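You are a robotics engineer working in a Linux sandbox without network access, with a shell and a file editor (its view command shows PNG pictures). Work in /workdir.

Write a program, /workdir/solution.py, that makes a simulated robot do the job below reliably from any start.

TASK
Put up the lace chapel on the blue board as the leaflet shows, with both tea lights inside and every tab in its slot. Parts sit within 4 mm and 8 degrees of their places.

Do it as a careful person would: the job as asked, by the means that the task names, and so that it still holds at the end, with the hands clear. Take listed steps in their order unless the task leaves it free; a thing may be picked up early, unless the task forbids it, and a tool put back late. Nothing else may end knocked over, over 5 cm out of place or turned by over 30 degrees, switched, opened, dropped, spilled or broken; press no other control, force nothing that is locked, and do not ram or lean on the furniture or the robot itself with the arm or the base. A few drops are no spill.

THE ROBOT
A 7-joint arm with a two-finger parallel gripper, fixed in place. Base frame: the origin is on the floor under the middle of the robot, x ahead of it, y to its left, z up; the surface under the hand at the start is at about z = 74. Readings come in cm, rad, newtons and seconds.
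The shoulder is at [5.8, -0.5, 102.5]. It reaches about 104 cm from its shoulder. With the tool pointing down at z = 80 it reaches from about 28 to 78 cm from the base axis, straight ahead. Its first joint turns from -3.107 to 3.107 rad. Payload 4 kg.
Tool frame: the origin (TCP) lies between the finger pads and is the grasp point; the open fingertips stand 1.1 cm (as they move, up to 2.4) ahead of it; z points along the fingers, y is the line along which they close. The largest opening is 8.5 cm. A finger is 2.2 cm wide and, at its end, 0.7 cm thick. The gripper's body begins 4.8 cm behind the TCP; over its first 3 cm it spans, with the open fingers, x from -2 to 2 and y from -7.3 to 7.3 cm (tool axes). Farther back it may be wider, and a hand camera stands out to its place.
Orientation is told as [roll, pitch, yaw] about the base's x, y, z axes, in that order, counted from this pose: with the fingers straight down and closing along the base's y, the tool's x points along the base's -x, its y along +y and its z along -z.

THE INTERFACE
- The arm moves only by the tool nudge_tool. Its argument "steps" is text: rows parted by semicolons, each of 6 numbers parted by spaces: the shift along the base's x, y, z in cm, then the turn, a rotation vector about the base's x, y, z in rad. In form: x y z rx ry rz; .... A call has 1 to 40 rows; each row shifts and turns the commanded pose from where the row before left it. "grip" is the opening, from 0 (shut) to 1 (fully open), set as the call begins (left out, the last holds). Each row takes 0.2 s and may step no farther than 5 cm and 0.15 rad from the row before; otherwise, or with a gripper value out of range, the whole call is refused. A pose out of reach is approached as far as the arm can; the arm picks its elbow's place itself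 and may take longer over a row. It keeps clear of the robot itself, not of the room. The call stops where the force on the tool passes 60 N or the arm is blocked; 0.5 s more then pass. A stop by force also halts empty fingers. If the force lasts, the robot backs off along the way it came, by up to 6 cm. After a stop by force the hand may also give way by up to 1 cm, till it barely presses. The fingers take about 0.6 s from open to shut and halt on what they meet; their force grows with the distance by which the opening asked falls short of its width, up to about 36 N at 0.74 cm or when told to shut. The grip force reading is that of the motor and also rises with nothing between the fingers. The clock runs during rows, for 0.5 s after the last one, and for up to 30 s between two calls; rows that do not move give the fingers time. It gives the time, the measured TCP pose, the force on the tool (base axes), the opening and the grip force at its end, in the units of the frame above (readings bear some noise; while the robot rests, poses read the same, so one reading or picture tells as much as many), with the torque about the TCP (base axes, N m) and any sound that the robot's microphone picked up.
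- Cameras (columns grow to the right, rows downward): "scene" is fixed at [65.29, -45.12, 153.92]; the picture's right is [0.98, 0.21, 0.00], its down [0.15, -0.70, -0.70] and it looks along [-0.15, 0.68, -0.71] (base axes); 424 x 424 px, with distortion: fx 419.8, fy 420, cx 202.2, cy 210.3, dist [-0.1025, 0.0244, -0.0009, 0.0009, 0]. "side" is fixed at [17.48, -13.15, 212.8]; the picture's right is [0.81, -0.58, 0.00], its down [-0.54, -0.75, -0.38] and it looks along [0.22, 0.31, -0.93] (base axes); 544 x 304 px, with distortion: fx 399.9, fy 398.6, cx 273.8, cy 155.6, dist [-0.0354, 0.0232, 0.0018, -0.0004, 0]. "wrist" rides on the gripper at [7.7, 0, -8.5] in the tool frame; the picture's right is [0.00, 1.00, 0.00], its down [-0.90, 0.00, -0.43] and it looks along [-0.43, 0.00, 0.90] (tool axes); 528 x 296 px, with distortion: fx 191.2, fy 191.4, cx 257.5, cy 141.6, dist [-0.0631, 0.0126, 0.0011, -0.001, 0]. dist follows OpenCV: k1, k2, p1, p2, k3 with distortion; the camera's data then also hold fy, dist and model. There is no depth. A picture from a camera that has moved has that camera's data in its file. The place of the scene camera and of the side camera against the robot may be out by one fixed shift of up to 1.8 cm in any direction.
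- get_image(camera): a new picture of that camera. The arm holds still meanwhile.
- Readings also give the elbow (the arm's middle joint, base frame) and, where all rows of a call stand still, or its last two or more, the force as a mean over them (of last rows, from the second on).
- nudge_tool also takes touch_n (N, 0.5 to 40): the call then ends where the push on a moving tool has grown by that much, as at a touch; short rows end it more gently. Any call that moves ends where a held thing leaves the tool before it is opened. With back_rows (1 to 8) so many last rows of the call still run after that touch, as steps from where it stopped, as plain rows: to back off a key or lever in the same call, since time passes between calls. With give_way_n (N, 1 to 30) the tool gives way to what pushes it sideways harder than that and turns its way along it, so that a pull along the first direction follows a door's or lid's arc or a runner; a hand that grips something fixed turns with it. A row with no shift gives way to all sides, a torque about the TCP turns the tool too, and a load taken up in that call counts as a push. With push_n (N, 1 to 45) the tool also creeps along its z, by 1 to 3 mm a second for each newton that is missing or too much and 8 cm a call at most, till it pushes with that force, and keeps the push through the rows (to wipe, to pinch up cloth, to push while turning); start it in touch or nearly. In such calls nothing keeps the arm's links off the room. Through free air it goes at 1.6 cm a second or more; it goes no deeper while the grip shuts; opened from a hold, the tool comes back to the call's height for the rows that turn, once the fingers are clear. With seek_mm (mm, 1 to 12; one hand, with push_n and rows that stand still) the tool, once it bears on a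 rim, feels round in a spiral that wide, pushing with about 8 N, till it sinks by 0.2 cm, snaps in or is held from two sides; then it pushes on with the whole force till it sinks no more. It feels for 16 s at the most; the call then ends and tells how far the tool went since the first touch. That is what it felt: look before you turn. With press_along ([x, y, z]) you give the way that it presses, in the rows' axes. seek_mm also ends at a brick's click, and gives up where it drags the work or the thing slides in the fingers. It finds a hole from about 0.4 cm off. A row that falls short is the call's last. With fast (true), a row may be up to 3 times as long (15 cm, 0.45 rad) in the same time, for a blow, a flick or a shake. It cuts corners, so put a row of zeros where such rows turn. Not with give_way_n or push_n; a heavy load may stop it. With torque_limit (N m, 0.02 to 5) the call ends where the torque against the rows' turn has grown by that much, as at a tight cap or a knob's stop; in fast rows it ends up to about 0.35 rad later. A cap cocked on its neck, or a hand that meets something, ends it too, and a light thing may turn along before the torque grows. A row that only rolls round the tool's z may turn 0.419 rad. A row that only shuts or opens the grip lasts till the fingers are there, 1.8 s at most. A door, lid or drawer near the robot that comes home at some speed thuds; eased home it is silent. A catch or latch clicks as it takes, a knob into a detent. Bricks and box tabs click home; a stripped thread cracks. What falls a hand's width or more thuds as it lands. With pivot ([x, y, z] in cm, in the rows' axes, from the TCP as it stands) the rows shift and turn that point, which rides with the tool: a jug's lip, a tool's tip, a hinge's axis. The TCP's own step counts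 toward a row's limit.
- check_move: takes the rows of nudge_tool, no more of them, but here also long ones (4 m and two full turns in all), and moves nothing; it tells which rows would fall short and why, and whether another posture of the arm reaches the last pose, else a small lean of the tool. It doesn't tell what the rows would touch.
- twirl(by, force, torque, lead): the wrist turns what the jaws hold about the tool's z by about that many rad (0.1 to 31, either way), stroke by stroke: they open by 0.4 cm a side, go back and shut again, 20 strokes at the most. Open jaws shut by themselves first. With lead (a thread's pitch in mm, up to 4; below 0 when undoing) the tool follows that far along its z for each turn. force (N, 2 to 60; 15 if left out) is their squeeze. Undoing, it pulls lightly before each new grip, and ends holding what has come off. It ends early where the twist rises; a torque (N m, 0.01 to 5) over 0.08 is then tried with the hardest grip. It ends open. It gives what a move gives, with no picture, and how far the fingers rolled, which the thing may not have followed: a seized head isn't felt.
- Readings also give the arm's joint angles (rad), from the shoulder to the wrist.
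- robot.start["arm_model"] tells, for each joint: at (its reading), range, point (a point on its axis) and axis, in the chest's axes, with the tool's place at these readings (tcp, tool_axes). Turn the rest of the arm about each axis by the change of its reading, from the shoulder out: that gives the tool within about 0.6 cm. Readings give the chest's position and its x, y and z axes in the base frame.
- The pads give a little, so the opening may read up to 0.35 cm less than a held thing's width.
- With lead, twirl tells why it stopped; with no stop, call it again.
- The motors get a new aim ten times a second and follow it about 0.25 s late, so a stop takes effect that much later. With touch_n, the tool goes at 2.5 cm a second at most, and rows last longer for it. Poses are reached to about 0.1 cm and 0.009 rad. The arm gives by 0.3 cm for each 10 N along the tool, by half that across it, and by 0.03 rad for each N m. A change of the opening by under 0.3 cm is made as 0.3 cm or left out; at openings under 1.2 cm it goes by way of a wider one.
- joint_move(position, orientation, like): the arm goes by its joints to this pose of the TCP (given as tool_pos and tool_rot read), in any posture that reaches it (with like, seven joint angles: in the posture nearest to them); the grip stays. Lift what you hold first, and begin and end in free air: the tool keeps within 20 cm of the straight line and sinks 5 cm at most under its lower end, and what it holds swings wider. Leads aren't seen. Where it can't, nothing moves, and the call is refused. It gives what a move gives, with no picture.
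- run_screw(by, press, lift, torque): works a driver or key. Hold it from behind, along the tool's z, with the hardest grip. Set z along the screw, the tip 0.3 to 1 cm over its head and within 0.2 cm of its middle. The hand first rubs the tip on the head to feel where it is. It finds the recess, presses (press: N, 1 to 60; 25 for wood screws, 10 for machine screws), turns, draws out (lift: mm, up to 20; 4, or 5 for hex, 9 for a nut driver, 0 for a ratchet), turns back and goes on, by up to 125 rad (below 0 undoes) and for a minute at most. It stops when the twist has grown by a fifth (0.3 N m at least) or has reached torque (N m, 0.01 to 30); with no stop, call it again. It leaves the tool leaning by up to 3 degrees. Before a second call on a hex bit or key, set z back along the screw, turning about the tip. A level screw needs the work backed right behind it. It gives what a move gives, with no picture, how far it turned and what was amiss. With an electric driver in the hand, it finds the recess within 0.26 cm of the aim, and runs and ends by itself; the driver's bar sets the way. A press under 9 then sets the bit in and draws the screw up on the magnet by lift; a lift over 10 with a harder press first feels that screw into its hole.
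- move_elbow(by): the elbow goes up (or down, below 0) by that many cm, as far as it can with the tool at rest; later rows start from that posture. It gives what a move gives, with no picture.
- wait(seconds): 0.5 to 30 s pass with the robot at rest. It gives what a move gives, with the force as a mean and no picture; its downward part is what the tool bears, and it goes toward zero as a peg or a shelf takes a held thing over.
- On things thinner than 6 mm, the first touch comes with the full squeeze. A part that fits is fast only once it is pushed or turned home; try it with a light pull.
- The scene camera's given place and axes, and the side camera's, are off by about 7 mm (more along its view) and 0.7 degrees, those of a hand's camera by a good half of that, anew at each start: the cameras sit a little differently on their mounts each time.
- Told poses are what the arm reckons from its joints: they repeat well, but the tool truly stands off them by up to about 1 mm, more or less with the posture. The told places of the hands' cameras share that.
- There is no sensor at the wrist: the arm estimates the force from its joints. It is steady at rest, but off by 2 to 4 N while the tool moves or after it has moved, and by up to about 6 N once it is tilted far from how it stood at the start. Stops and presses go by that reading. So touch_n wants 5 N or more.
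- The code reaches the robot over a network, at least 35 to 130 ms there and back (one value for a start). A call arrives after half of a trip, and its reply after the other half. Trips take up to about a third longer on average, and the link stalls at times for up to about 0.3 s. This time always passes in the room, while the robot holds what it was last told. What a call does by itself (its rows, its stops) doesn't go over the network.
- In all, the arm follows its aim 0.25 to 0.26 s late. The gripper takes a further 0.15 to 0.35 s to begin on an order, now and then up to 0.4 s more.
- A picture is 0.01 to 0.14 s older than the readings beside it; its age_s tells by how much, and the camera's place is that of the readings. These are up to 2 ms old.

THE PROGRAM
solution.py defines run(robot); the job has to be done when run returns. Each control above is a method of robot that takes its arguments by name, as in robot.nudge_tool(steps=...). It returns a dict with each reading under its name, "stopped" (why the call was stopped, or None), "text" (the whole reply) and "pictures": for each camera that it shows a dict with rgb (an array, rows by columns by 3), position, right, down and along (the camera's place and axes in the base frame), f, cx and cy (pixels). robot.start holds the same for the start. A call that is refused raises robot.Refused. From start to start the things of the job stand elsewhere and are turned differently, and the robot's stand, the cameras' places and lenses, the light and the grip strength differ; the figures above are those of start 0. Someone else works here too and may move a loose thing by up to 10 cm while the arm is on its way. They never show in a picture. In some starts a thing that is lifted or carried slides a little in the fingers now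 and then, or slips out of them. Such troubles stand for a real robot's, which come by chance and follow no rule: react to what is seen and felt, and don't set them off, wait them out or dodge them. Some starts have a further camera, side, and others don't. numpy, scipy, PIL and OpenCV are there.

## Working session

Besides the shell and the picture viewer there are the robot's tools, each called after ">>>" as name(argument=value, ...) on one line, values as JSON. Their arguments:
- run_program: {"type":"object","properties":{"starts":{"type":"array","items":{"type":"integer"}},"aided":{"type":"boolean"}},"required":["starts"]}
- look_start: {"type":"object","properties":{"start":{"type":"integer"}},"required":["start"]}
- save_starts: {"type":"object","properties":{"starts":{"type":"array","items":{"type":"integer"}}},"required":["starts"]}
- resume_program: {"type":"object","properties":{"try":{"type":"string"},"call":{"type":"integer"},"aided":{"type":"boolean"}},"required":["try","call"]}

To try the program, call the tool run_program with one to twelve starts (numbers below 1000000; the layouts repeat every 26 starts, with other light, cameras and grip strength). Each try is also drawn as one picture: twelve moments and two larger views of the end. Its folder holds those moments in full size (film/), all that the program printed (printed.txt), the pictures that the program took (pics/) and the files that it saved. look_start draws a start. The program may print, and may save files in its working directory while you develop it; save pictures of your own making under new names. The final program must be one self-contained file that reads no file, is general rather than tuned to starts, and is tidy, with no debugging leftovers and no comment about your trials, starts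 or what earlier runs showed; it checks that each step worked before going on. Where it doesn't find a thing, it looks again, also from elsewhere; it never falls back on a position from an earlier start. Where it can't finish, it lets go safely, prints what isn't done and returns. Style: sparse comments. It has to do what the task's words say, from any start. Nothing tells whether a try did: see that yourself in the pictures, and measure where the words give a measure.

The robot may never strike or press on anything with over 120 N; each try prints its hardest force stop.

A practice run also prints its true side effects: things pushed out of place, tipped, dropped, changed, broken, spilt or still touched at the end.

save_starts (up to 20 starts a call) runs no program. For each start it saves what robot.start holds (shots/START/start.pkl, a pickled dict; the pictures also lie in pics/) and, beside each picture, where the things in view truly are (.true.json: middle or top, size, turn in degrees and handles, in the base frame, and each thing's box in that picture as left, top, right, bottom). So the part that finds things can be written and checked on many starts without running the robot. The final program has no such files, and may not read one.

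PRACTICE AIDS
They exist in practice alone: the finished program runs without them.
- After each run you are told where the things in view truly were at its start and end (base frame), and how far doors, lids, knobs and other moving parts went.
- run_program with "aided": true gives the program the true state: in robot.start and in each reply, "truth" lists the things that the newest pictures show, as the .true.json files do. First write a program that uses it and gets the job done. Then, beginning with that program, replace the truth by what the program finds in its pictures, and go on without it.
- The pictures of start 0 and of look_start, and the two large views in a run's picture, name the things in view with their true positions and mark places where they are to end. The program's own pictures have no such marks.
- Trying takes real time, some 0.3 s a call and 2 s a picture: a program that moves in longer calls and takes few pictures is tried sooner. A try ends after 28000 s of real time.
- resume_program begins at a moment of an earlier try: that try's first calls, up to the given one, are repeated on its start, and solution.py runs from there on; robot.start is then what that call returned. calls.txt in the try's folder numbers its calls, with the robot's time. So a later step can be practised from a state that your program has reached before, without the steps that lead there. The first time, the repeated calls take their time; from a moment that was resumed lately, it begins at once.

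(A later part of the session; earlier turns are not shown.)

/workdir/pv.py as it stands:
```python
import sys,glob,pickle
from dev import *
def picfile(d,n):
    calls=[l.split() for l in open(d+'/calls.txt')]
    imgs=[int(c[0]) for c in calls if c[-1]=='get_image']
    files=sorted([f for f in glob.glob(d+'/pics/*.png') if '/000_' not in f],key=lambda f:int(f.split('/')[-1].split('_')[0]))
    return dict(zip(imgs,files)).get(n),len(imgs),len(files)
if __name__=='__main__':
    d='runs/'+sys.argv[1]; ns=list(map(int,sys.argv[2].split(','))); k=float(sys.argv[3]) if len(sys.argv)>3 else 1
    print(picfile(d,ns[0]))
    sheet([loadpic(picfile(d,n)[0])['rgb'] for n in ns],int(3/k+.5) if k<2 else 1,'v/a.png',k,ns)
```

```bash
cd /workdir && cat src/40_job.py
```

```text
# ---------------------------------------------------------------- choosing grasps

def jaw(kind):
    """A part's width between the pads, and the opening that goes round it."""
    return {'tea light': (3.55, 5.2), 'spire': (1.45, 3.2)}.get(kind, (THICK, 1.3))


def symmetries(kind):
    count = {'tea light': 16, 'spire': 4}.get(kind, 2)
    return np.array([turn(2 * PI * i / count * Z) for i in range(count)])


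@lru_cache(None)
def grasps(kind):
    """Tool poses in a part's frame, and a cost for each."""
    poses, costs = [], []
    for lean in np.radians([*np.arange(-45, 46, 7.5), -3.5, 3.5]):
        dip = 1.1 * abs(np.sin(lean))
        if kind == 'tea light':
            tips = [(-np.sin(lean), 0.55 + dip, 0, 0)]
        elif kind == 'spire':
            tips = [(-0.8 * np.sin(lean), 6.9 + 0.4 * dip, yaw, 0) for yaw in np.arange(0.5, 4) * PI / 8]
        elif kind == 'roof':
            tips = [(-np.sin(lean), 5.05 + dip, 0, 0)]
        else:
            offsets = {'long wall': (0, 1.5, 3), 'fence': (0, 0.8, 1.6), 'fir': (0, 0.5, 1)}.get(kind, (0, 1))
            tips = [(x - 1.3 * np.sin(lean), max(HEIGHT[kind] - depth, TAB + 0.45 + dip), 0,
                     0.6 * abs(x) + 1.5 * (3.9 - depth))
                    for x in {sign * x for x in offsets for sign in (1, -1)} for depth in (3.9, 3.2, 2.5, 1.8)]
        for x, z, yaw, cost in tips:
            G = turn(yaw * Z) @ shift([x, 0, z]) @ turn(lean * Y) @ DOWN @ shift(-tip_length(jaw(kind)[0]) * Z)
            inside = carry(inv(G), cloud(kind))
            if (inside[:, 2] > -3.5 - np.clip(abs(inside[:, 0]) - 2.5, 0, 4)).all():
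                poses.append(G)
                costs.append(cost + 2 * abs(lean) + 2 * lean ** 2)
    return np.array(poses), np.array(costs)


class Access:
    """What it costs to have the hand at one place in each grasp, depending on which neighbours stand there."""

    def __init__(self, spot, fixed, changing):
        self.poses = spot.pose @ symmetries(spot.kind)[:, None] @ grasps(spot.kind)[0]
        self.shape, poses = self.poses.shape[:2], self.poses.reshape(-1, 4, 4)
        corners = np.array([(10.2, 0, -9, 1), (8.5, 0, -14.4, 1), (-6.5, 0, -8.4, 1)])
        self.base = (20 * np.maximum(0, np.maximum(strain(poses), strain(raised(poses, 5))))
                     + 0.3 * np.maximum(0, strain(raised(poses, 15))) + 0.15 * joints(poses)[0][5] ** 2
                     + 10 * np.maximum(0, TABLE + DECK + 1.5 - (poses[:, 2] @ corners.T).min(1)))
        usable = self.base < self.base.min() + 40

        def room(thing):
            points = carry(thing.pose, cloud(thing.kind))
            points = points[norm((points - spot.pose[:3, 3])[:, :2], axis=1) < 25]
            if thing.kind == 'spire':
                points = np.concatenate([points - d * Z for d in range(0, 9)])
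            distances = np.zeros(len(poses))
            distances[usable] = clearance(poses[usable], jaw(spot.kind)[1], points)
            return distances - (thing.kind == 'leaflet')

        self.room = np.min([room(thing) for thing in fixed if thing is not spot.root], 0)
        self.rooms = {thing: room(thing) for thing in changing if thing is not spot}
        self.costs = lru_cache(None)(self.costs)

    def costs(self, present):
        room = np.min([self.room] + [self.rooms[thing] for thing in present if thing in self.rooms], 0)
        return (self.base + 2 * np.maximum(0, 1.2 - room) ** 2 + 60 * np.maximum(0, 0.4 - room)).reshape(self.shape)


def plan(parts, seats, fixed):
    """The next transfer in the easiest order for a step: the part, its seat, the grasp and the part's turn there."""
    picks = {part: Access(part, fixed, parts) for part in parts}
    puts = {seat: Access(seat, fixed + parts, seats) for seat in seats}

    @lru_cache(None)
    def best(left, filled):
        options = []
        for part, seat in product(parts, seats):
            if part in left and seat not in filled and part.kind == seat.kind:
                pick, put = picks[part].costs(left), puts[seat].costs(filled)
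                total = pick.min(0) + put.min(0) + grasps(part.kind)[1]
                g = total.argmin()
                first, second = symmetries(part.kind)[[pick[:, g].argmin(), put[:, g].argmin()]]
                options.append((total[g] + best(left - {part}, filled | {seat})[0],
                                part, seat, first @ grasps(part.kind)[0][g], second @ first.T))
        return min(options, key=lambda option: option[0], default=(0,))

    trace('plan cost %.1f' % best(frozenset(parts), frozenset())[0])
    return best(frozenset(parts), frozenset())[1:]


# ---------------------------------------------------------------- the job

WANTED = [('board', 1, 0.7), ('narrow rack', 1, 0.6), ('wide rack', 1, 0.6), ('roof', 1, 0.55), ('spire', 1, 0.62),
          ('tea light', 2, 0.72)]
SEARCH = [[(0, 0), (0, 0.08), (0, -0.08), (0.08, 0), (-0.08, 0)], [(0, 0), *product((0.08, -0.08), repeat=2)],
          [(0, 0.16), (0, -0.16), (0.16, 0), (-0.16, 0)]]


def overview(azimuth, tilt, radius=42):
    return (shift(SHOULDER) @ turn(np.radians(azimuth) * Z) @ shift([radius, 0, 26]) @ turn(-np.radians(tilt) * Y)
            @ turn(PI * Z) @ DOWN @ shift(-CAMERA))


def viewpoints(point, obstacles, count, distance=26):
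    """Tool poses that show a point from directions as unlike each other as the arm and the room allow."""
    azimuth = np.arctan2(point[1], point[0] - SHOULDER[0])
    ways = np.concatenate([circle(np.sin(a), np.cos(a), 12) for a in np.radians([3, 25, 40, 52])])
    hands = np.array([turn(azimuth * Z) @ turn(-tilt * Y) @ turn((PI + spin) * Z) @ DOWN @ shift(-CAMERA)
                      for spin in (0, 0.8, -0.8, 1.6, -1.6) for tilt in (0, 0.35, 0.7, -0.3)])
    poses = (np.array([shift(point + distance * way) for way in ways])[:, None] @ hands).reshape(-1, 4, 4)
    x, y, z = (inv(poses @ LENS) @ np.r_[point, 1])[:, :3].T
    poses = poses[(abs(x) < 0.9 * z) & (abs(y + 0.3 * z) < 0.22 * z) & (strain(poses) < -0.5)]
    poses = poses[clearance(poses, 5.2, obstacles) > 3]
    if not len(poses):
        return []
    eyes, chosen = (poses @ LENS)[:, :3, 3], [0]
    while len(chosen) < count:
        chosen.append(norm(eyes[:, None] - eyes[chosen], axis=-1).min(1).round(1).argmax())
    return [poses[i] for i in [0] + sorted(set(chosen) - {0}, key=lambda i: joints(poses[i])[0][5])]


class Job:
    def __init__(self, robot):
        self.arm = Arm(robot)
        self.things, self.slack = [], 0.6
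        self.board = self.held = self.hold = None

    def occupant(self, seat):
        return next((thing for thing in self.things if thing.base is seat), None)

    def empty_slots(self, plate):
        return [seat for seat in plate.seats if seat.kind in PANELS and not self.occupant(seat)]

    def obstacles(self):
        return np.concatenate([np.zeros((0, 3))] + [carry(thing.pose, cloud(thing.kind)) for thing in self.things])

    def room_along(self, path, points):
        room = clearance(path, 5.2, points).min()
        if self.held:
            body = cloud(self.held.kind)
            low, high = body.min(0) - 2.5 * Z, body.max(0)
            for T in path:
                local = carry(inv(T @ self.hold), points)
                room = min(room, norm(local - np.clip(local, low, high), axis=1).min())
        return room

    def go_over(self, goal, above=0, opening=None):
        """Rises, and crosses to a pose over the goal; gives the way down from there."""
        points, start, routes = self.obstacles(), self.arm.aim, []
        for top in np.arange(max(goal[2, 3] + above, TABLE + 18), max(goal[2, 3] + above + 1, TABLE + 50), 2):
            up, down = column(start, top), column(goal, top)[::-1]
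            across = [up[-1]] + swing(up[-1], down[0], self.arm.angles[6]) + [down[0]]
            routes.append((self.room_along(across, points), up[1:-1] + across, down))
            if routes[-1][0] > 2.5:
                break
        room, path, down = max(routes, key=lambda route: route[0])
        trace('go over z %.1f room %.1f strain %.1f' % (down[0][2, 3], room, strain(np.array(path + down)).max()))
        self.arm.follow(path)
        self.arm.lift_elbow()
        if opening is not None and abs(opening - self.arm.opening) > 0.2:
            self.arm.grip(opening)
        return down

    def descend(self, down, height):
        """Follows a way down to a height over its end."""
        end = column(down[-1], down[-1][2, 3] + height)[-1]
        self.arm.follow([T for T in down if end[2, 3] + 0.5 < T[2, 3] < self.arm.aim[2, 3]] + [end])

    def survey(self):
        arm, views = self.arm, []
        arm.follow(column(arm.aim, TABLE + 38), opening=0)
        arm.unwind(overview(np.degrees(joints(arm.aim)[0][0]), 25))
        rounds = [[(70, 28), (60, 50), (25, 28), (10, 50), (-20, 28), (-40, 45)],
                  [(-60, 25), (-10, 40, 55), (0, 12), (45, 40, 55), (50, 12), (95, 25)]]
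        for stations in rounds:
            for station in stations:
                arm.follow(swing(arm.aim, overview(*station), arm.angles[6]) + [overview(*station)])
                views.append(arm.look())
            missing = self.identify(views)
            if not missing:
                self.calibrate()
                for view in views:
                    view.pose = view.told @ arm.mount
                for thing in self.things:
                    if not thing.base and thing.kind not in ('board', 'leaflet'):
                        thing.local = refine(views, thing.kind, thing.local).pose
                return
        raise Trouble('not found: ' + ', '.join(missing))

    def identify(self, views):
        """Finds everything in the views; gives the kinds that are missing."""
        self.things = [Thing('leaflet', T) for score, T in detect(views, 'leaflet', (45, 0), 90, 4)
                       if score > 0.38 and unit(T[:2, 3]) @ T[:2, 1] > 0.4]
        missing = []
        for kind, count, least in WANTED:
            found = detect(views, kind, (40, 0), 85, count + 4)
            trace(kind, [(round(score, 2), xyt(T).tolist()) for score, T in found if self.vacant(T[:3, 3])][:count + 1])
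            found = [T for score, T in found if score > least and self.vacant(T[:3, 3]) and norm(T[:2, 3]) < 105]
            missing += [kind] * (len(found) < count)
            self.things += [Thing(kind, refine(views, kind, T).pose) for T in found[:count]]
        for plate in [thing for thing in self.things if thing.seats]:
            if plate.kind == 'board':
                self.board, slots = plate, self.empty_slots(plate)
                plate.local = max(plate.local @ symmetries('board'),
                                  key=lambda T: sum(len(slot_marks(view, T, slots, 0.7).points) for view in views))
            else:
                self.things += [Thing(seat.kind, np.eye(4), seat) for seat in plate.seats]
        trace([(t.kind, xyt(t.pose).tolist()) for t in self.things if not t.base])
        return missing

    def vacant(self, point, but=None):
        for thing in self.things:
            if thing is not but and not thing.base:
                local, body = carry(inv(thing.pose), point)[:2], cloud(thing.kind)[:, :2]
                if (local > body.min(0) - 1).all() and (local < body.max(0) + 1).all():
                    return False
        return True

    def calibrate(self):
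        views, board, points = [], self.board, self.obstacles()
        stations = [(0, 24, 0), (0, 11, -2.1), (0, 11, -1), (-7, 16, -0.5), (0, 11, 0), (7, 16, 0.5), (0, 11, 1),
                    (0, 11, 2.1)]
        for x, height, spin in stations:
            spot = carry(board.pose, [x, 0, height])
            T = shift(spot) @ turn((np.arctan2(spot[1], spot[0] - SHOULDER[0]) + PI + spin) * Z) @ DOWN
            T = next((U for U in column(T, TABLE + 36) if clearance(U, 1.3, points)[0] > 2.5), None)
            if T is not None:
                path = swing(self.arm.aim, T, self.arm.angles[6]) + [T]
                self.arm.follow(path if clearance(path, 1.3, points).min() > 2.5 else self.go_over(T))
                self.arm.lift_elbow()
                before = board.pose
                view = self.locate(board)
                views = [view] + (views if norm(gap(before, board.pose)[:3]) < 1.5 else [])
        self.arm.mount, board.local, error = calibrate(views, board.pose, self.empty_slots(board))
        self.slack = 0.25
        trace('mount', gap(np.eye(4), self.arm.mount).round(4), xyt(board.pose), 'error %.3f' % error, len(views))

    def sight(self, thing, view, focus=None):
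        """Updates a thing's pose from a view, also if it has been moved; tells whether it was seen."""
        kind, slots, old = thing.kind, self.empty_slots(thing), thing.pose
        screens = [carry(other.pose, hull(other.kind)) for other in self.things if other is not thing
                   and other.kind in (HEIGHT if kind in PLATES else ('roof', 'spire'))]
        if self.held:
            body = hull(self.held.kind)
            screens.append(carry(self.arm.pose @ self.hold, np.r_[body, body - 1.5 * Z]))
        view.hide(screens)
        reaches = (0.9, 0.5, self.slack)
        fit = refine([view], kind, old, slots, focus, (self.slack + 0.1, self.slack), 0.3)
        trace('sight', kind, 'n %d support %.1f share %.2f' % fit[1:], xyt(fit.pose), 'moved', xyt(inv(old) @ fit.pose))
        if fit.share < 0.65 or fit.count < 10:
            guesses = [old] + [min(T @ symmetries(kind), key=lambda U: norm(gap(old, U)[3:]))
                               for score, T in detect([view], kind, old[:2, 3], 12, 3, old[2, 3])
                               if score > 0.2 and (kind in PLATES or thing.base or self.vacant(T[:3, 3], thing))]
            others = [refine([view], kind, T, slots, focus, reaches) for T in guesses]
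            trace('   others', [(xyt(f.pose).tolist(), np.round(f[1:], 2).tolist()) for f in others])
            fit = max([fit] + [other for other in others if other.support > 3 and other.count > fit.count + 3],
                      key=lambda option: option.count * option.share)
        if fit.share < 0.5 or fit.count < 10:
            return False
        thing.local = inv(thing.base.pose) @ fit.pose if thing.base else fit.pose
        return True

    def locate(self, thing):
        """Finds a thing from where the hand is, or else from elsewhere; gives the view that showed it."""
        here, offset = self.arm.aim, thing.pose[:3, 3] - SHOULDER
        azimuth = np.degrees(np.arctan2(offset[1], offset[0]))
        stations = [T for T in (here @ shift(9 * Y), here @ shift(-9 * Y)) if self.held and strain(T) < 0]
        stations += [overview(azimuth, 25, min(norm(offset[:2]), 55)), overview(azimuth + 20, 35), overview(azimuth - 20, 35)]
        for station in [None] + stations:
            if station is not None:
                trace('ELSEWHERE')
                self.go_over(station)
            view = self.arm.look()
            if self.sight(thing, view):
                return view
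        raise Trouble(f'the {thing.kind} is not to be seen')

    def reach(self, thing, local, above, opening=None):
        """Brings the hand over a pose that rides on a thing, which may be moved meanwhile; gives the way down."""
        for _ in range(4):
            goal = thing.pose @ local
            hover = self.go_over(goal, above, opening)[0]
            self.locate(thing)
            if norm(gap(goal, thing.pose @ local)[:3]) < 1.5:
                if norm(gap(hover, self.arm.aim)[:3]) > 1:
                    hover = self.go_over(thing.pose @ local, above)[0]
                return column(thing.pose @ local, hover[2, 3])[::-1]
            trace('MOVED', thing.kind, gap(goal, thing.pose @ local).round(2))
            if not self.held:
                break
        raise Trouble(f'the {thing.kind} was moved')

    def pick(self, part, G):
        arm, (width, opening) = self.arm, jaw(part.kind)
        root = part.root if part.kind in PANELS else part
        down = self.reach(root, inv(root.pose) @ part.pose @ G, 9, opening)
        hover = HEIGHT[part.kind] - G[2, 3] + 3.8
        self.descend(down, hover)
        self.sight(root, arm.look(), (inv(root.pose) @ part.pose)[:3, 3])
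        goal = part.pose @ G
        if norm(gap(goal, down[-1])[:3]) > 1:
            raise Trouble(f'the {root.kind} was moved')
        way = column(goal, goal[2, 3] + hover)[::-1]
        arm.follow(way[:1])
        if arm.follow(way[1:], touch=8) and arm.pose[2, 3] > goal[2, 3] + 0.3:
            raise Trouble(f'the hand met something on its way to the {part.kind}')
        before = arm.pose
        arm.grip(0)
        trace('gripped', arm.opening, gap(goal, before).round(3), gap(before, arm.pose).round(3), arm.force, 'q', arm.angles)
        if abs(arm.opening - width) > 0.12 + 0.08 * width:
            arm.grip(opening)
            raise Trouble(f'the fingers did not get the {part.kind}')
        if part.kind in ('roof', 'spire'):
            self.sight(part, arm.look())
        self.held, self.hold, arm.load_width = part, inv(arm.pose) @ part.pose, width
        self.hold[1, 3] = 0
        if part.kind != 'spire':
            self.hold[:3, :3] = (turn(-(gap(goal, arm.pose)[3:] @ goal[:3, 1]) * Y) @ inv(G))[:3, :3]
        self.things.remove(part)
        arm.follow([raised(arm.aim, 2.5)], pace=0.6, free=False)

    def lower(self, goal, free, beyond):
        """Lowers the held part till it bears, with care from `free` over the goal on; gives the height that is left."""
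        arm = self.arm
        if arm.follow([raised(goal, free)], pace=0.3, touch=5):
            arm.follow([raised(arm.aim, 0.4)])
        return arm.press(goal, self.hold[:3, 3], beyond)

    def insert(self, seat, twist):
        arm, plate = self.arm, seat.base

        def tool(along=0.0, across=0.0, height=0.0):
            return seat.pose @ shift([along, across, height]) @ twist @ inv(self.hold)

        self.descend(self.reach(plate, inv(plate.pose) @ tool(0, 0, TAB), 5), 4)
        self.sight(plate, arm.look(), seat.local[:3, 3])
        arm.follow([tool(0, 0, TAB + 4)])
        left = self.lower(tool(), TAB + 0.45, 0.35)
        trace('TRY', seat.kind, 0, 0, 'left %.2f' % left)
        for offsets in SEARCH:
            if left < 0.7:
                return
            # The deck beside the slot tells how far the panel has slid in the fingers.
            arm.follow([tool(0, 0, left + TAB + 0.4)], pace=0.5, free=False)
            arm.follow([tool(0, 0.5, left + TAB + 0.4)])
            self.sight(plate, arm.look(), seat.local[:3, 3])
            slid = arm.press(tool(0, 0.5, TAB), self.hold[:3, 3], 1.0)
            trace('SLID %.2f' % slid)
            self.hold = self.hold @ shift(-slid * Z)
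            for along, across in offsets:
                arm.follow([raised(arm.aim, tool(0, 0, TAB + 0.3)[2, 3] - arm.aim[2, 3])], pace=0.5, free=False)
                arm.follow([tool(along, across, TAB + 0.45)], free=False)
                left = arm.press(tool(along, across), self.hold[:3, 3])
                trace('TRY', seat.kind, along, across, 'left %.2f' % left)
                if left < 0.7:
                    return
        raise Trouble(f'the {seat.kind} does not go into its slot')

    def set_down(self, seat, twist):
        arm, plate = self.arm, seat.base
        self.descend(self.reach(plate, seat.local @ twist @ inv(self.hold), 6), 3)
        self.sight(plate, arm.look(), seat.local[:3, 3])
        goal = seat.pose @ twist @ inv(self.hold)
        arm.follow([raised(goal, 3)])
        left = self.lower(goal, 0.7, 1.5)
        trace('SET', seat.kind, 'left %.2f' % left)

    def release(self, seat, twist):
        arm, part = self.arm, self.held
        arm.load_width = 0
        arm.follow([raised(arm.aim, max(0, arm.pose[2, 3] - arm.aim[2, 3]))], free=False)
        arm.grip(jaw(part.kind)[1])
        part.base, part.local, self.held = seat, twist, None
        self.things.append(part)
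        arm.follow(column(arm.aim, arm.aim[2, 3] + 6), pace=1.5)
        if part.kind not in PANELS:
            self.sight(self.board, view := arm.look(), seat.local[:3, 3])
            trace('CHECK', self.sight(part, view), xyt(part.local @ inv(twist)))

    def build(self):
        for kinds in STEPS:
            failures = Counter()
            while True:
                parts = [t for t in self.things if t.kind in kinds and t.root is not self.board and failures[t] < 3]
                seats = [seat for seat in self.board.seats if seat.kind in kinds and not self.occupant(seat)]
                if not parts:
                    break
                save(self)
                part, seat, G, twist = plan(parts, seats, [t for t in self.things if t not in parts])
                trace('==', part.kind, xyt(part.pose), 'to', xyt(seat.local), 'grasp', G[:3, 3].round(1), 'lean %.0f' % np.degrees(np.arccos(-G[2, 2])))
                try:
                    self.pick(part, G)
                    (self.insert if part.kind in PANELS else self.set_down)(seat, twist)
                    self.release(seat, twist)
                except Trouble as trouble:
                    trace('TROUBLE', trouble, xyt(self.arm.pose), self.arm.pose[2, 3])
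                    failures[part] += 1
                    snap(self.arm, 'trouble')
                    if self.held:
                        self.arm.load_width = 0
                        self.arm.grip(jaw(part.kind)[1])
                        failures[part] += 3
                        self.held = None
                        save(self)
                        snap(self.arm, 'scene')
                        spot = np.r_[self.arm.pose[:2, 3], TABLE + 3]
                        spot[:2] += np.clip(part.pose[:2, 3] - spot[:2], -4, 4)
                        self.things.append(part)
                        for T in viewpoints(spot, self.obstacles(), 8):
                            self.go_over(T)
                            snap(self.arm, 'ring')

    def finish(self):
        self.arm.follow(column(self.arm.aim, TABLE + 34))
        snap(self.arm, 'end')


def run(robot):
    job = Job(robot)
    try:
        job.survey()
        job.build()
    except Trouble as trouble:
        print('Stopped:', trouble)
    job.finish()
```

```bash
cd /workdir && ls; ls runs; cat dev.py sm.py sq.py t2.py; ls runs/015_start0 runs/015_start0/film
```

```text
ba.py
body.py
dev.py
ed.py
lib.py
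mk.py
mont.py
pics
pv.py
runs
shots
sm.py
solution.py
sq.py
src
start0
t1.py
t2.py
t3.py
v
xlib.py
002_start1
004_start22
005_start7
006_start7
007_start7
008_start7
009_start7
010_start0
010_start2
010_start3
010_start4
011_start7
012_start2
012_start4
012_start7
013_start2
013_start4
014_start2
014_start3
014_start4
014_start7
015_start0
015_start1
015_start13
015_start16
015_start5
015_start6
015_start8
015_start9
import pickle,json,cv2,numpy as np,glob,os
def start(s): return pickle.load(open(f'/workdir/shots/{s}/start.pkl','rb'))
def truth(s):
    seen={}
    for c in ['scene','wrist','side']:
        try: d=json.load(open(f'/workdir/shots/{s}/pics/000_{c}.true.json'))
        except Exception: continue
        for t in d['things']: seen[(t['name'],tuple(t['centre']))]=t
    return list(seen.values())
def K(p): return np.array([[p['f'],0,p['cx']],[0,p.get('fy',p['f']),p['cy']],[0,0,1.]])
def Rc(p): return np.array([p['right'],p['down'],p['along']],float).T
def ray(p,uv):
    n=cv2.undistortPoints(np.array(uv,float).reshape(-1,1,2),K(p),np.array(p['dist'],float)).reshape(-1,2)
    d=np.c_[n,np.ones(len(n))]@Rc(p).T
    return d/np.linalg.norm(d,axis=1)[:,None]
def onz(p,uv,z):
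    d=ray(p,uv); o=np.array(p['position'],float); return o+d*((z-o[2])/d[:,2])[:,None]
def tri(obs):
    A=np.zeros((3,3));b=np.zeros(3)
    for p,uv in obs:
        d=ray(p,uv)[0];M=np.eye(3)-np.outer(d,d);A+=M;b+=M@np.array(p['position'],float)
    return np.linalg.solve(A,b)
def loadpic(path):
    p=json.load(open(path.replace('.png','.json'))); p['rgb']=cv2.imread(path)[:,:,::-1].copy(); return p
def sheet(ims,n,out,k=1,labels=None):
    ims=[cv2.resize(np.ascontiguousarray(i),None,fx=k,fy=k,interpolation=cv2.INTER_CUBIC) for i in ims]
    ims=[np.dstack([i]*3) if i.ndim==2 else i for i in ims]
    h=max(i.shape[0] for i in ims);w=max(i.shape[1] for i in ims)
    S=np.zeros((h*((len(ims)+n-1)//n),w*n,3),np.uint8)
    for j,i in enumerate(ims):
        i=np.clip(i,0,255).astype(np.uint8).copy()
        if labels: cv2.putText(i,str(labels[j]),(4,18),0,0.6,(255,255,0),2)
        S[j//n*h:j//n*h+i.shape[0],j%n*w:j%n*w+i.shape[1]]=i
    cv2.imwrite(out,S[:,:,::-1])
np.set_printoptions(precision=3,suppress=True,linewidth=200)
def proj(p,X):
    X=np.asarray(X,float); c=(X-np.array(p['position']))@Rc(p)
    x=c[...,0]/c[...,2];y=c[...,1]/c[...,2];k1,k2,p1,p2,k3=p['dist'];r=x*x+y*y;g=1+r*(k1+r*(k2+r*k3))
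    return np.stack([(x*g+2*p1*x*y+p2*(r+2*x*x))*p['f']+p['cx'],(y*g+p1*(r+2*y*y)+2*p2*x*y)*p['fy']+p['cy']],-1)
def ortho(p,o,u,v,ur,vr,res):
    a,b=np.meshgrid(np.arange(ur[0],ur[1],1/res),np.arange(vr[1],vr[0],-1/res))
    uv=proj(p,np.array(o)+a[...,None]*np.array(u)+b[...,None]*np.array(v)).astype(np.float32)
    return cv2.remap(p['rgb'],uv[...,0],uv[...,1],cv2.INTER_CUBIC)
def ax(deg): a=np.radians(deg); return np.array([np.cos(a),np.sin(a),0]),np.array([-np.sin(a),np.cos(a),0])
def grid(im,ur,vr,res,step=1):
    im=im.copy()
    for a in np.arange(np.ceil(ur[0]),ur[1],step):
        for b in np.arange(np.ceil(vr[0]),vr[1],step):
            cv2.circle(im,(int(round((a-ur[0])*res)),int(round((vr[1]-b)*res))),2 if (a%5==0 and b%5==0) else 1,(0,255,255) if (a or b) else (255,0,255),-1)
    return im
def og(p,o,u,v,ur,vr,res): return grid(ortho(p,o,u,v,ur,vr,res),ur,vr,res)
import sys,re,glob
def summary(d,full=True):
    out=[];cur=''
    for l in open(d+'/log.txt'):
        l=l.rstrip(); n=l[:4].strip(); t=l[12:]
        if t.startswith('=='):
            out.append(cur); m=re.match(r'== (.*?) \[.*?\] to (\[.*?\]) grasp (\[.*?\]) lean (.*)',t)
            cur=f"{n} {m[1]} {' '.join(m[2].split())} g{' '.join(m[3].split())} L{m[4]}:" if m else n+' '+t
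        elif t.startswith('TRY'):
            m=re.match(r'TRY [a-z ]+ (\S+) (\S+) .*left (\S+)',t); cur+=f' ({m[1]},{m[2]})={m[3]}' if cur.count('=')<7 or float(m[3])<.5 else '.'
        elif t.startswith('!!'):
            if 'as was asked' in t and 'sound' not in t: cur+=' touch@'+n
            elif "'row 1'" not in t: cur+=f' [{n} '+t[:110]+']'
        elif t[:2].isupper() or t.startswith('mount'): cur+=f' [{n} '+' '.join(t.split())[:100]+']'
    out.append(cur); return out
for a in sys.argv[1:]:
    for d in sorted(glob.glob(f'runs/{a}')):
        print('#',d); print('\n'.join(summary(d)))
import sys,re,glob
args=sys.argv[1:]; sys.argv=sys.argv[:1]
from sm import summary
for a in args:
  for d in sorted(glob.glob(f'runs/{a}')):
    print('#',d,open(d+'/printed.txt').read().strip()[-200:]); ok=0
    for l in summary(d):
        l=re.sub(r' g\[.*?\]','',l); l=re.sub(r"\[\d+ !! .*?left the tool.*?\]",'',l)
        if re.search(r': \(0,0\)=-?0\.[01]\d$',l) or re.search(r': \[\d+ SET [a-z ]+ left -?0\.[01]\d\] \[\d+ CHECK True \[ ?-?0\.[01 ]\d? *-?0\.[01 ][^\]]*\]\]$',l) or re.match(r' \[\d+ mount.*error 0.0[01]\d \d\]$',l): ok+=1
        else: print('  ',l[:400])
    print('   plain:',ok)
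from lib import *
def world(s):
    T=truth(s); j=Job.__new__(Job); j.held=None
    b=[t for t in T if 'board' in t['name']][0]; j.board=Thing('board',flat(*b['centre'][:2],np.radians(b['yaw']),74)); j.things=[j.board]
    for kind,a,c in (('narrow rack',['fence'],['tall']),('wide rack',['fir'],['long','gable'])):
        A=np.array([t['centre'] for t in T if any(n in t['name'] for n in a)]);C=np.array([t['centre'] for t in T if any(n in t['name'] for n in c)])
        d=C.mean(0)-A.mean(0); p=Thing(kind,flat(*np.r_[A,C].mean(0)[:2],np.arctan2(d[1],d[0]),74)); j.things+=[p]+[Thing(q.kind,np.eye(4),q) for q in p.seats]
    return j
if __name__=='__main__':
  for s in range(26):
    j=world(s); o=[]; t0=time.time()
    for kinds in STEPS:
        while True:
            parts=[t for t in j.things if t.kind in kinds and t.root is not j.board]; seats=[q for q in j.board.seats if q.kind in kinds and not j.occupant(q)]
            if not parts: j.things+=[Thing(q.kind,np.eye(4),q) for q in seats]; break
            part,seat,G,tw=plan(parts,seats,[t for t in j.things if t not in parts]); j.things.remove(part)
            pts=np.concatenate([carry(t.pose,cloud(t.kind)) for t in j.things if t.kind not in PLATES]); A=part.pose@G; B=seat.pose@tw@G
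            cs=[np.array(column(T,T[2,3]+15)) for T in (A,B)]; c=min(clearance(c,1.3,pts).min() for c in cs); st=max(strain(c).max() for c in cs)
            o.append('%s%.0f'%(part.kind[:2],np.degrees(np.arccos(-G[2,2])))+('/c%.1f'%c if c<.5 else '')+('/S%.1f'%st if st>0.05 else ''))
            part.base,part.local=seat,tw; j.things.append(part)
    print(s,'%.0fs'%(time.time()-t0),*o)
runs/015_start0:
calls.pkl
calls.txt
film
film.png
log.txt
pics
printed.txt
solution.py
states.pkl

runs/015_start0/film:
00_0s.png
01_45s.png
02_96s.png
03_135s.png
04_193s.png
05_267s.png
06_403s.png
07_531s.png
08_636s.png
09_743s.png
10_870s.png
11_982s.png
```

View /workdir/start0/pics/000_scene.png

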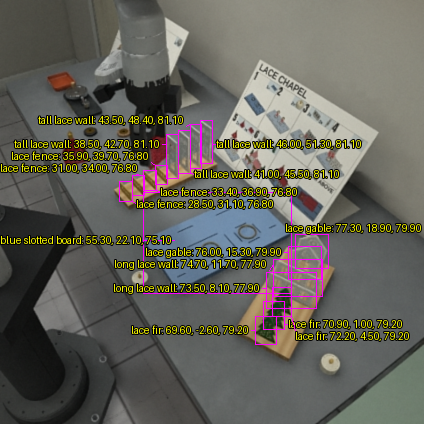

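```bash
cd /workdir && sed -n '/mount/,/ring/p' runs/015_start0/log.txt | cut -c1-230 | head -60; cat runs/015_start0/printed.txt; grep -h "gripped 3" runs/01[45]*/log.txt | cut -c1-140
```

```text
  36   70.5 mount [ 0.1851  0.0131  0.7498 -0.0033 -0.0039  0.0021] [  55.31   22.13 -135.94] error 0.010 8
  36   70.5 plan cost 0.7
  36   70.5 == tea light [40.62  6.11 -2.29] to [3.9 2.8 0. ] grasp [0.  0.  2.8] lean nan
  36   70.5 go over z 92.0 room 4.0 strain -2.3
  39   79.9 sight tea light n 32 support 16.0 share 1.00 [40.6   6.2  -2.29] moved [-0.03  0.08 -0.  ]
  41   81.7 sight tea light n 32 support 16.0 share 1.00 [40.61  6.18 -2.29] moved [ 0.01 -0.02 -0.  ]
  44   86.3 gripped 3.4 [-0.009 -0.027 -0.04   0.002  0.001  0.002] [ 0.     0.     0.03   0.001 -0.002  0.   ] [-0.5  0.2  0.1] q [0.255, 0.602, 0.113, 2.176, -0.183, 0.372, 0.365]
  45   87.8 go over z 92.0 room 4.0 strain -5.1
  47   91.0 sight board n 139 support 22.0 share 0.85 [  55.3    22.12 -135.95] moved [ 0.02 -0.01 -0.01]
  49   93.1 sight board n 118 support 31.0 share 0.94 [  55.31   22.13 -135.96] moved [-0.01  0.01 -0.01]
  52   96.9    h 0.49 lag -0.06 push -0.7 err [0.04 0.07]
  53   97.7    h 0.29 lag -0.02 push -0.8 err [-0.01 -0.08]
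  54   98.4    h 0.09 lag -0.07 push -0.9 err [-0.01  0.06]
  55   99.2    h -0.11 lag 0.10 push 2.7 err [ 0.04 -0.01]
  56   99.9    h -0.31 lag 0.30 push 5.6 err [ 0.06 -0.02]
  56   99.9 SET tea light left -0.01
  60  104.2 sight board n 143 support 46.0 share 0.96 [  55.31   22.11 -135.97] moved [ 0.01  0.01 -0.01]
  60  104.2 sight tea light n 26 support 10.6 share 0.68 [54.48 17.35 -0.97] moved [ 0.04 -0.04 -0.  ]
  60  104.2 CHECK True [0.   0.06 0.  ]
  60  104.2 plan cost 0.7
  60  104.2 == tea light [82.66 -5.33  1.15] to [-6.8  2.8  0. ] grasp [-0.3  0.   3. ] lean 15
  60  104.2 go over z 92.0 room 4.0 strain -1.1
  62  108.2 sight tea light n 32 support 16.0 share 1.00 [82.75 -5.26  1.15] moved [0.09 0.07 0.  ]
  64  110.0 sight tea light n 32 support 16.0 share 1.00 [82.74 -5.2   1.15] moved [-0.01  0.07  0.  ]
  67  114.5 gripped 3.29 [ 0.017  0.043  0.003  0.002 -0.    -0.004] [ 0.     0.01   0.03   0.    -0.001 -0.002] [ 1.3 -0.7  2.3] q [-0.019, 1.194, 0.195, 0.74, -0.25, 0.962, 0.201]
  68  116.0 go over z 94.0 room 3.9 strain -0.4
  69  117.9 !! {'stopped': 'stopped in row 8: the held thing left the tool; the commanded pose is now the measured one'}
  69  117.9 TROUBLE the part left the tool [82.43 -5.28  0.78] 92.41
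  70  117.9 snap trouble
  72  119.8 snap scene
  72  119.8 go over z 93.3 room 4.0 strain -0.7
  74  122.4 snap ring
solution.py:1030: RuntimeWarning: invalid value encountered in arccos
  trace('==', part.kind, xyt(part.pose), 'to', xyt(seat.local), 'grasp', G[:3, 3].round(1), 'lean %.0f' % np.degrees(np.arccos(-G[2, 2])))
  40   73.6 gripped 3.4 [ 0.057 -0.081  0.123 -0.001  0.    -0.   ] [-0.02   0.03   0.14   0.004 -0.001  0.001] [1.4 0.2 2.5] q [-0.311, 1.2
  63  107.7 gripped 3.36 [-0.021  0.013 -0.007 -0.002  0.002  0.001] [ 0.   -0.02  0.05  0.    0.    0.  ] [ 1.7 -1.7  0.4] q [-0.182, 1.274
  41   71.8 gripped 3.48 [-0.034  0.042 -0.01   0.     0.    -0.003] [-0.01 -0.01  0.02  0.    0.    0.  ] [ 0.5 -0.9 -0.1] q [-0.047, 1.237
  64  105.1 gripped 3.4 [-0.015 -0.016 -0.034  0.003  0.004 -0.   ] [0.01 0.   0.04 0.   0.   0.  ] [0.  0.  0.2] q [0.07, 1.237, 0.192, 0.6
  45   82.7 gripped 3.48 [-0.02  -0.04  -0.    -0.     0.003 -0.004] [ 0.    -0.01   0.04  -0.001  0.001  0.007] [ 0.6 -1.9  0. ] q [-0.618,
  68  113.8 gripped 3.48 [-0.01   0.055 -0.107  0.001 -0.002  0.   ] [0.01 0.   0.14 0.   0.   0.  ] [ 0.5 -0.3 -1.8] q [-1.073, 1.196, 0.15
  41   70.7 gripped 3.53 [ 0.037  0.024  0.01  -0.    -0.002 -0.001] [ 0.   -0.01  0.02  0.    0.    0.  ] [-3.5  0.4 -1.9] q [0.047, 1.1, 0
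  64  104.6 gripped 3.47 [ 0.026 -0.034  0.006  0.003 -0.002  0.002] [-0.01   0.     0.    -0.001  0.    -0.   ] [-1.2 -0.7 -0.1] q [0.068, 
  44   86.3 gripped 3.4 [-0.009 -0.027 -0.04   0.002  0.001  0.002] [ 0.     0.     0.03   0.001 -0.002  0.   ] [-0.5  0.2  0.1] q [0.255, 0
  67  114.5 gripped 3.29 [ 0.017  0.043  0.003  0.002 -0.    -0.004] [ 0.     0.01   0.03   0.    -0.001 -0.002] [ 1.3 -0.7  2.3] q [-0.019,
  41   74.5 gripped 3.48 [0.001 0.009 0.013 0.001 0.001 0.001] [ 0.   -0.01  0.03  0.    0.    0.  ] [ 0.4 -0.4  2. ] q [-0.915, 1.206, 0.09
  64  106.4 gripped 3.48 [-0.003 -0.009  0.003 -0.    -0.003 -0.001] [0.   0.01 0.   0.   0.   0.  ] [0.  0.  2.5] q [-0.677, 1.319, 0.157, 
  41   76.5 gripped 3.52 [ 0.015 -0.034 -0.02   0.004  0.    -0.005] [0.   0.01 0.04 0.   0.   0.  ] [ 1.1  0.5 -0.2] q [-0.04, 1.054, 0.346
  64  107.5 gripped 3.52 [-0.001 -0.03   0.02   0.003 -0.001 -0.003] [0.01 0.   0.01 0.   0.   0.  ] [1.3 0.5 0.3] q [0.55, 0.586, 0.117, 2.
  40   68.7 gripped 3.51 [-0.032 -0.008 -0.03   0.003 -0.001  0.003] [-0.03  -0.03   0.03  -0.004  0.002 -0.002] [-1.6  0.8 -0.6] q [-0.841,
  63   95.7 gripped 3.51 [-0.024  0.023 -0.07  -0.001  0.001 -0.   ] [0.   0.01 0.01 0.   0.   0.  ] [0.1 0.9 0.8] q [-0.639, 0.881, 0.202, 
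```

```bash
cd /workdir && python3 - <<'E'
import pickle,glob
for d in sorted(glob.glob('runs/01[2-5]*')):
    try: c=pickle.load(open(d+'/calls.pkl','rb'))
    except Exception: continue
    for n,name,k,o in c:
        if 'left the tool' in str(o.get('stopped')) or 'thud' in o.get('text',''):
            print(d,n,name,len(k.get('steps','').split(';')),o['tool_pos'],o['grip_width'],o['finger_force'],[ (a,b) for a,b in o.items() if 'hear' in a], str(o['stopped'])[:150])
c=pickle.load(open('runs/015_start0/calls.pkl','rb'))
for n,name,k,o in c[58:70]: print(n,name,k.get('grip'),o.get('time_s'),o.get('tool_pos'),o.get('grip_width'),o.get('finger_force'),o.get('force'))
E
```

```text
runs/013_start2 690 nudge_tool 3 [40.98, 20.55, 117.14] 1.27 0.1 [('heard', 'thud')] None
runs/013_start2 758 nudge_tool 3 [56.78, 9.52, 117.6] 1.27 0.0 [('heard', 'thud, thud')] None
runs/013_start4 381 nudge_tool 3 [33.42, -29.95, 117.15] 1.27 0.1 [('heard', 'thud')] None
runs/014_start2 220 nudge_tool 26 [48.09, 37.14, 97.15] 0.0 33.0 [] stopped in row 6: the held thing left the tool; the commanded pose is now the measured one
runs/014_start3 216 nudge_tool 22 [35.59, 49.71, 106.47] 0.0 27.3 [('heard', 'thud')] stopped in row 9: the held thing left the tool; the commanded pose is now the measured one
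runs/014_start3 328 nudge_tool 5 [28.21, 61.35, 83.94] 0.0 26.9 [] stopped in row 5: the held thing left the tool; the commanded pose is now the measured one
runs/015_start0 69 nudge_tool 21 [82.43, -5.28, 92.41] 0.0 28.9 [('heard', 'thud')] stopped in row 8: the held thing left the tool; the commanded pose is now the measured one
runs/015_start0 234 nudge_tool 30 [53.32, 34.68, 104.54] 0.0 28.1 [('heard', 'thud')] stopped in row 20: the held thing left the tool; the commanded pose is now the measured one
runs/015_start0 316 nudge_tool 24 [29.14, 52.19, 94.91] 0.0 29.2 [('heard', 'thud')] stopped in row 6: the held thing left the tool; the commanded pose is now the measured one
59 nudge_tool None 104.2 [54.45, 17.33, 84.69] 5.22 0.0 [-0.1, 0.4, -2.6]
60 get_image None None None None None None
61 nudge_tool None 108.2 [82.33, -5.31, 91.98] 5.22 0.2 [-1.1, -0.1, -0.8]
62 get_image None None None None None None
63 nudge_tool None 110.0 [82.43, -5.24, 80.81] 5.22 0.0 [0.8, -0.1, -0.9]
64 get_image None None None None None None
65 nudge_tool None 110.9 [82.38, -5.22, 80.73] 5.22 0.0 [0.3, -0.2, -1.4]
66 nudge_tool None 112.9 [82.42, -5.16, 77.05] 5.22 0.0 [1.3, -1.2, 1.8]
67 nudge_tool 0.0 114.5 [82.42, -5.15, 77.08] 3.29 35.7 [1.3, -0.7, 2.3]
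68 nudge_tool None 116.0 [82.39, -5.21, 79.61] 3.26 35.7 [-1.6, -0.3, -1.3]
69 nudge_tool None 117.9 [82.43, -5.28, 92.41] 0.0 28.9 [0.4, 0.6, 0.5]
70 get_image None None None None None None
```

```bash
cd /workdir && rm -f v/a.png; grep -n "snap" runs/015_start9/log.txt | awk '{print $2,$5}' | tr '\n' ' '; echo; grep -n "snap" runs/015_start0/log.txt | awk '{print $2,$5}' | tr '\n' ' '; python3 pv.py 015_start0 239,243 2.2
```

```text
198 trouble 208 trouble 218 trouble 226 trouble 610 trouble 612 scene 614 ring 616 ring 618 ring 620 ring 622 ring 624 ring 626 ring 628 ring 767 trouble 769 scene 771 ring 773 ring 775 ring 777 ring 779 ring 781 ring 783 ring 785 ring 925 trouble 927 scene 929 ring 931 ring 933 ring 935 ring 937 ring 939 ring 941 ring 944 ring 946 end 
70 trouble 72 scene 74 ring 77 ring 79 ring 81 ring 83 ring 85 ring 87 ring 89 ring 235 trouble 237 scene 239 ring 241 ring 243 ring 245 ring 247 ring 249 ring 251 ring 253 ring 317 trouble 319 scene 321 ring 323 ring 325 ring 327 ring 329 ring 331 ring 334 ring 336 ring 501 trouble 503 scene 505 ring 507 ring 509 ring 511 ring 513 ring 515 ring 517 ring 519 ring 658 trouble 660 scene 662 ring 664 ring 666 ring 668 ring 670 ring 672 ring 674 ring 676 ring 812 end ('runs/015_start0/pics/274_wrist.png', 147, 147)
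```

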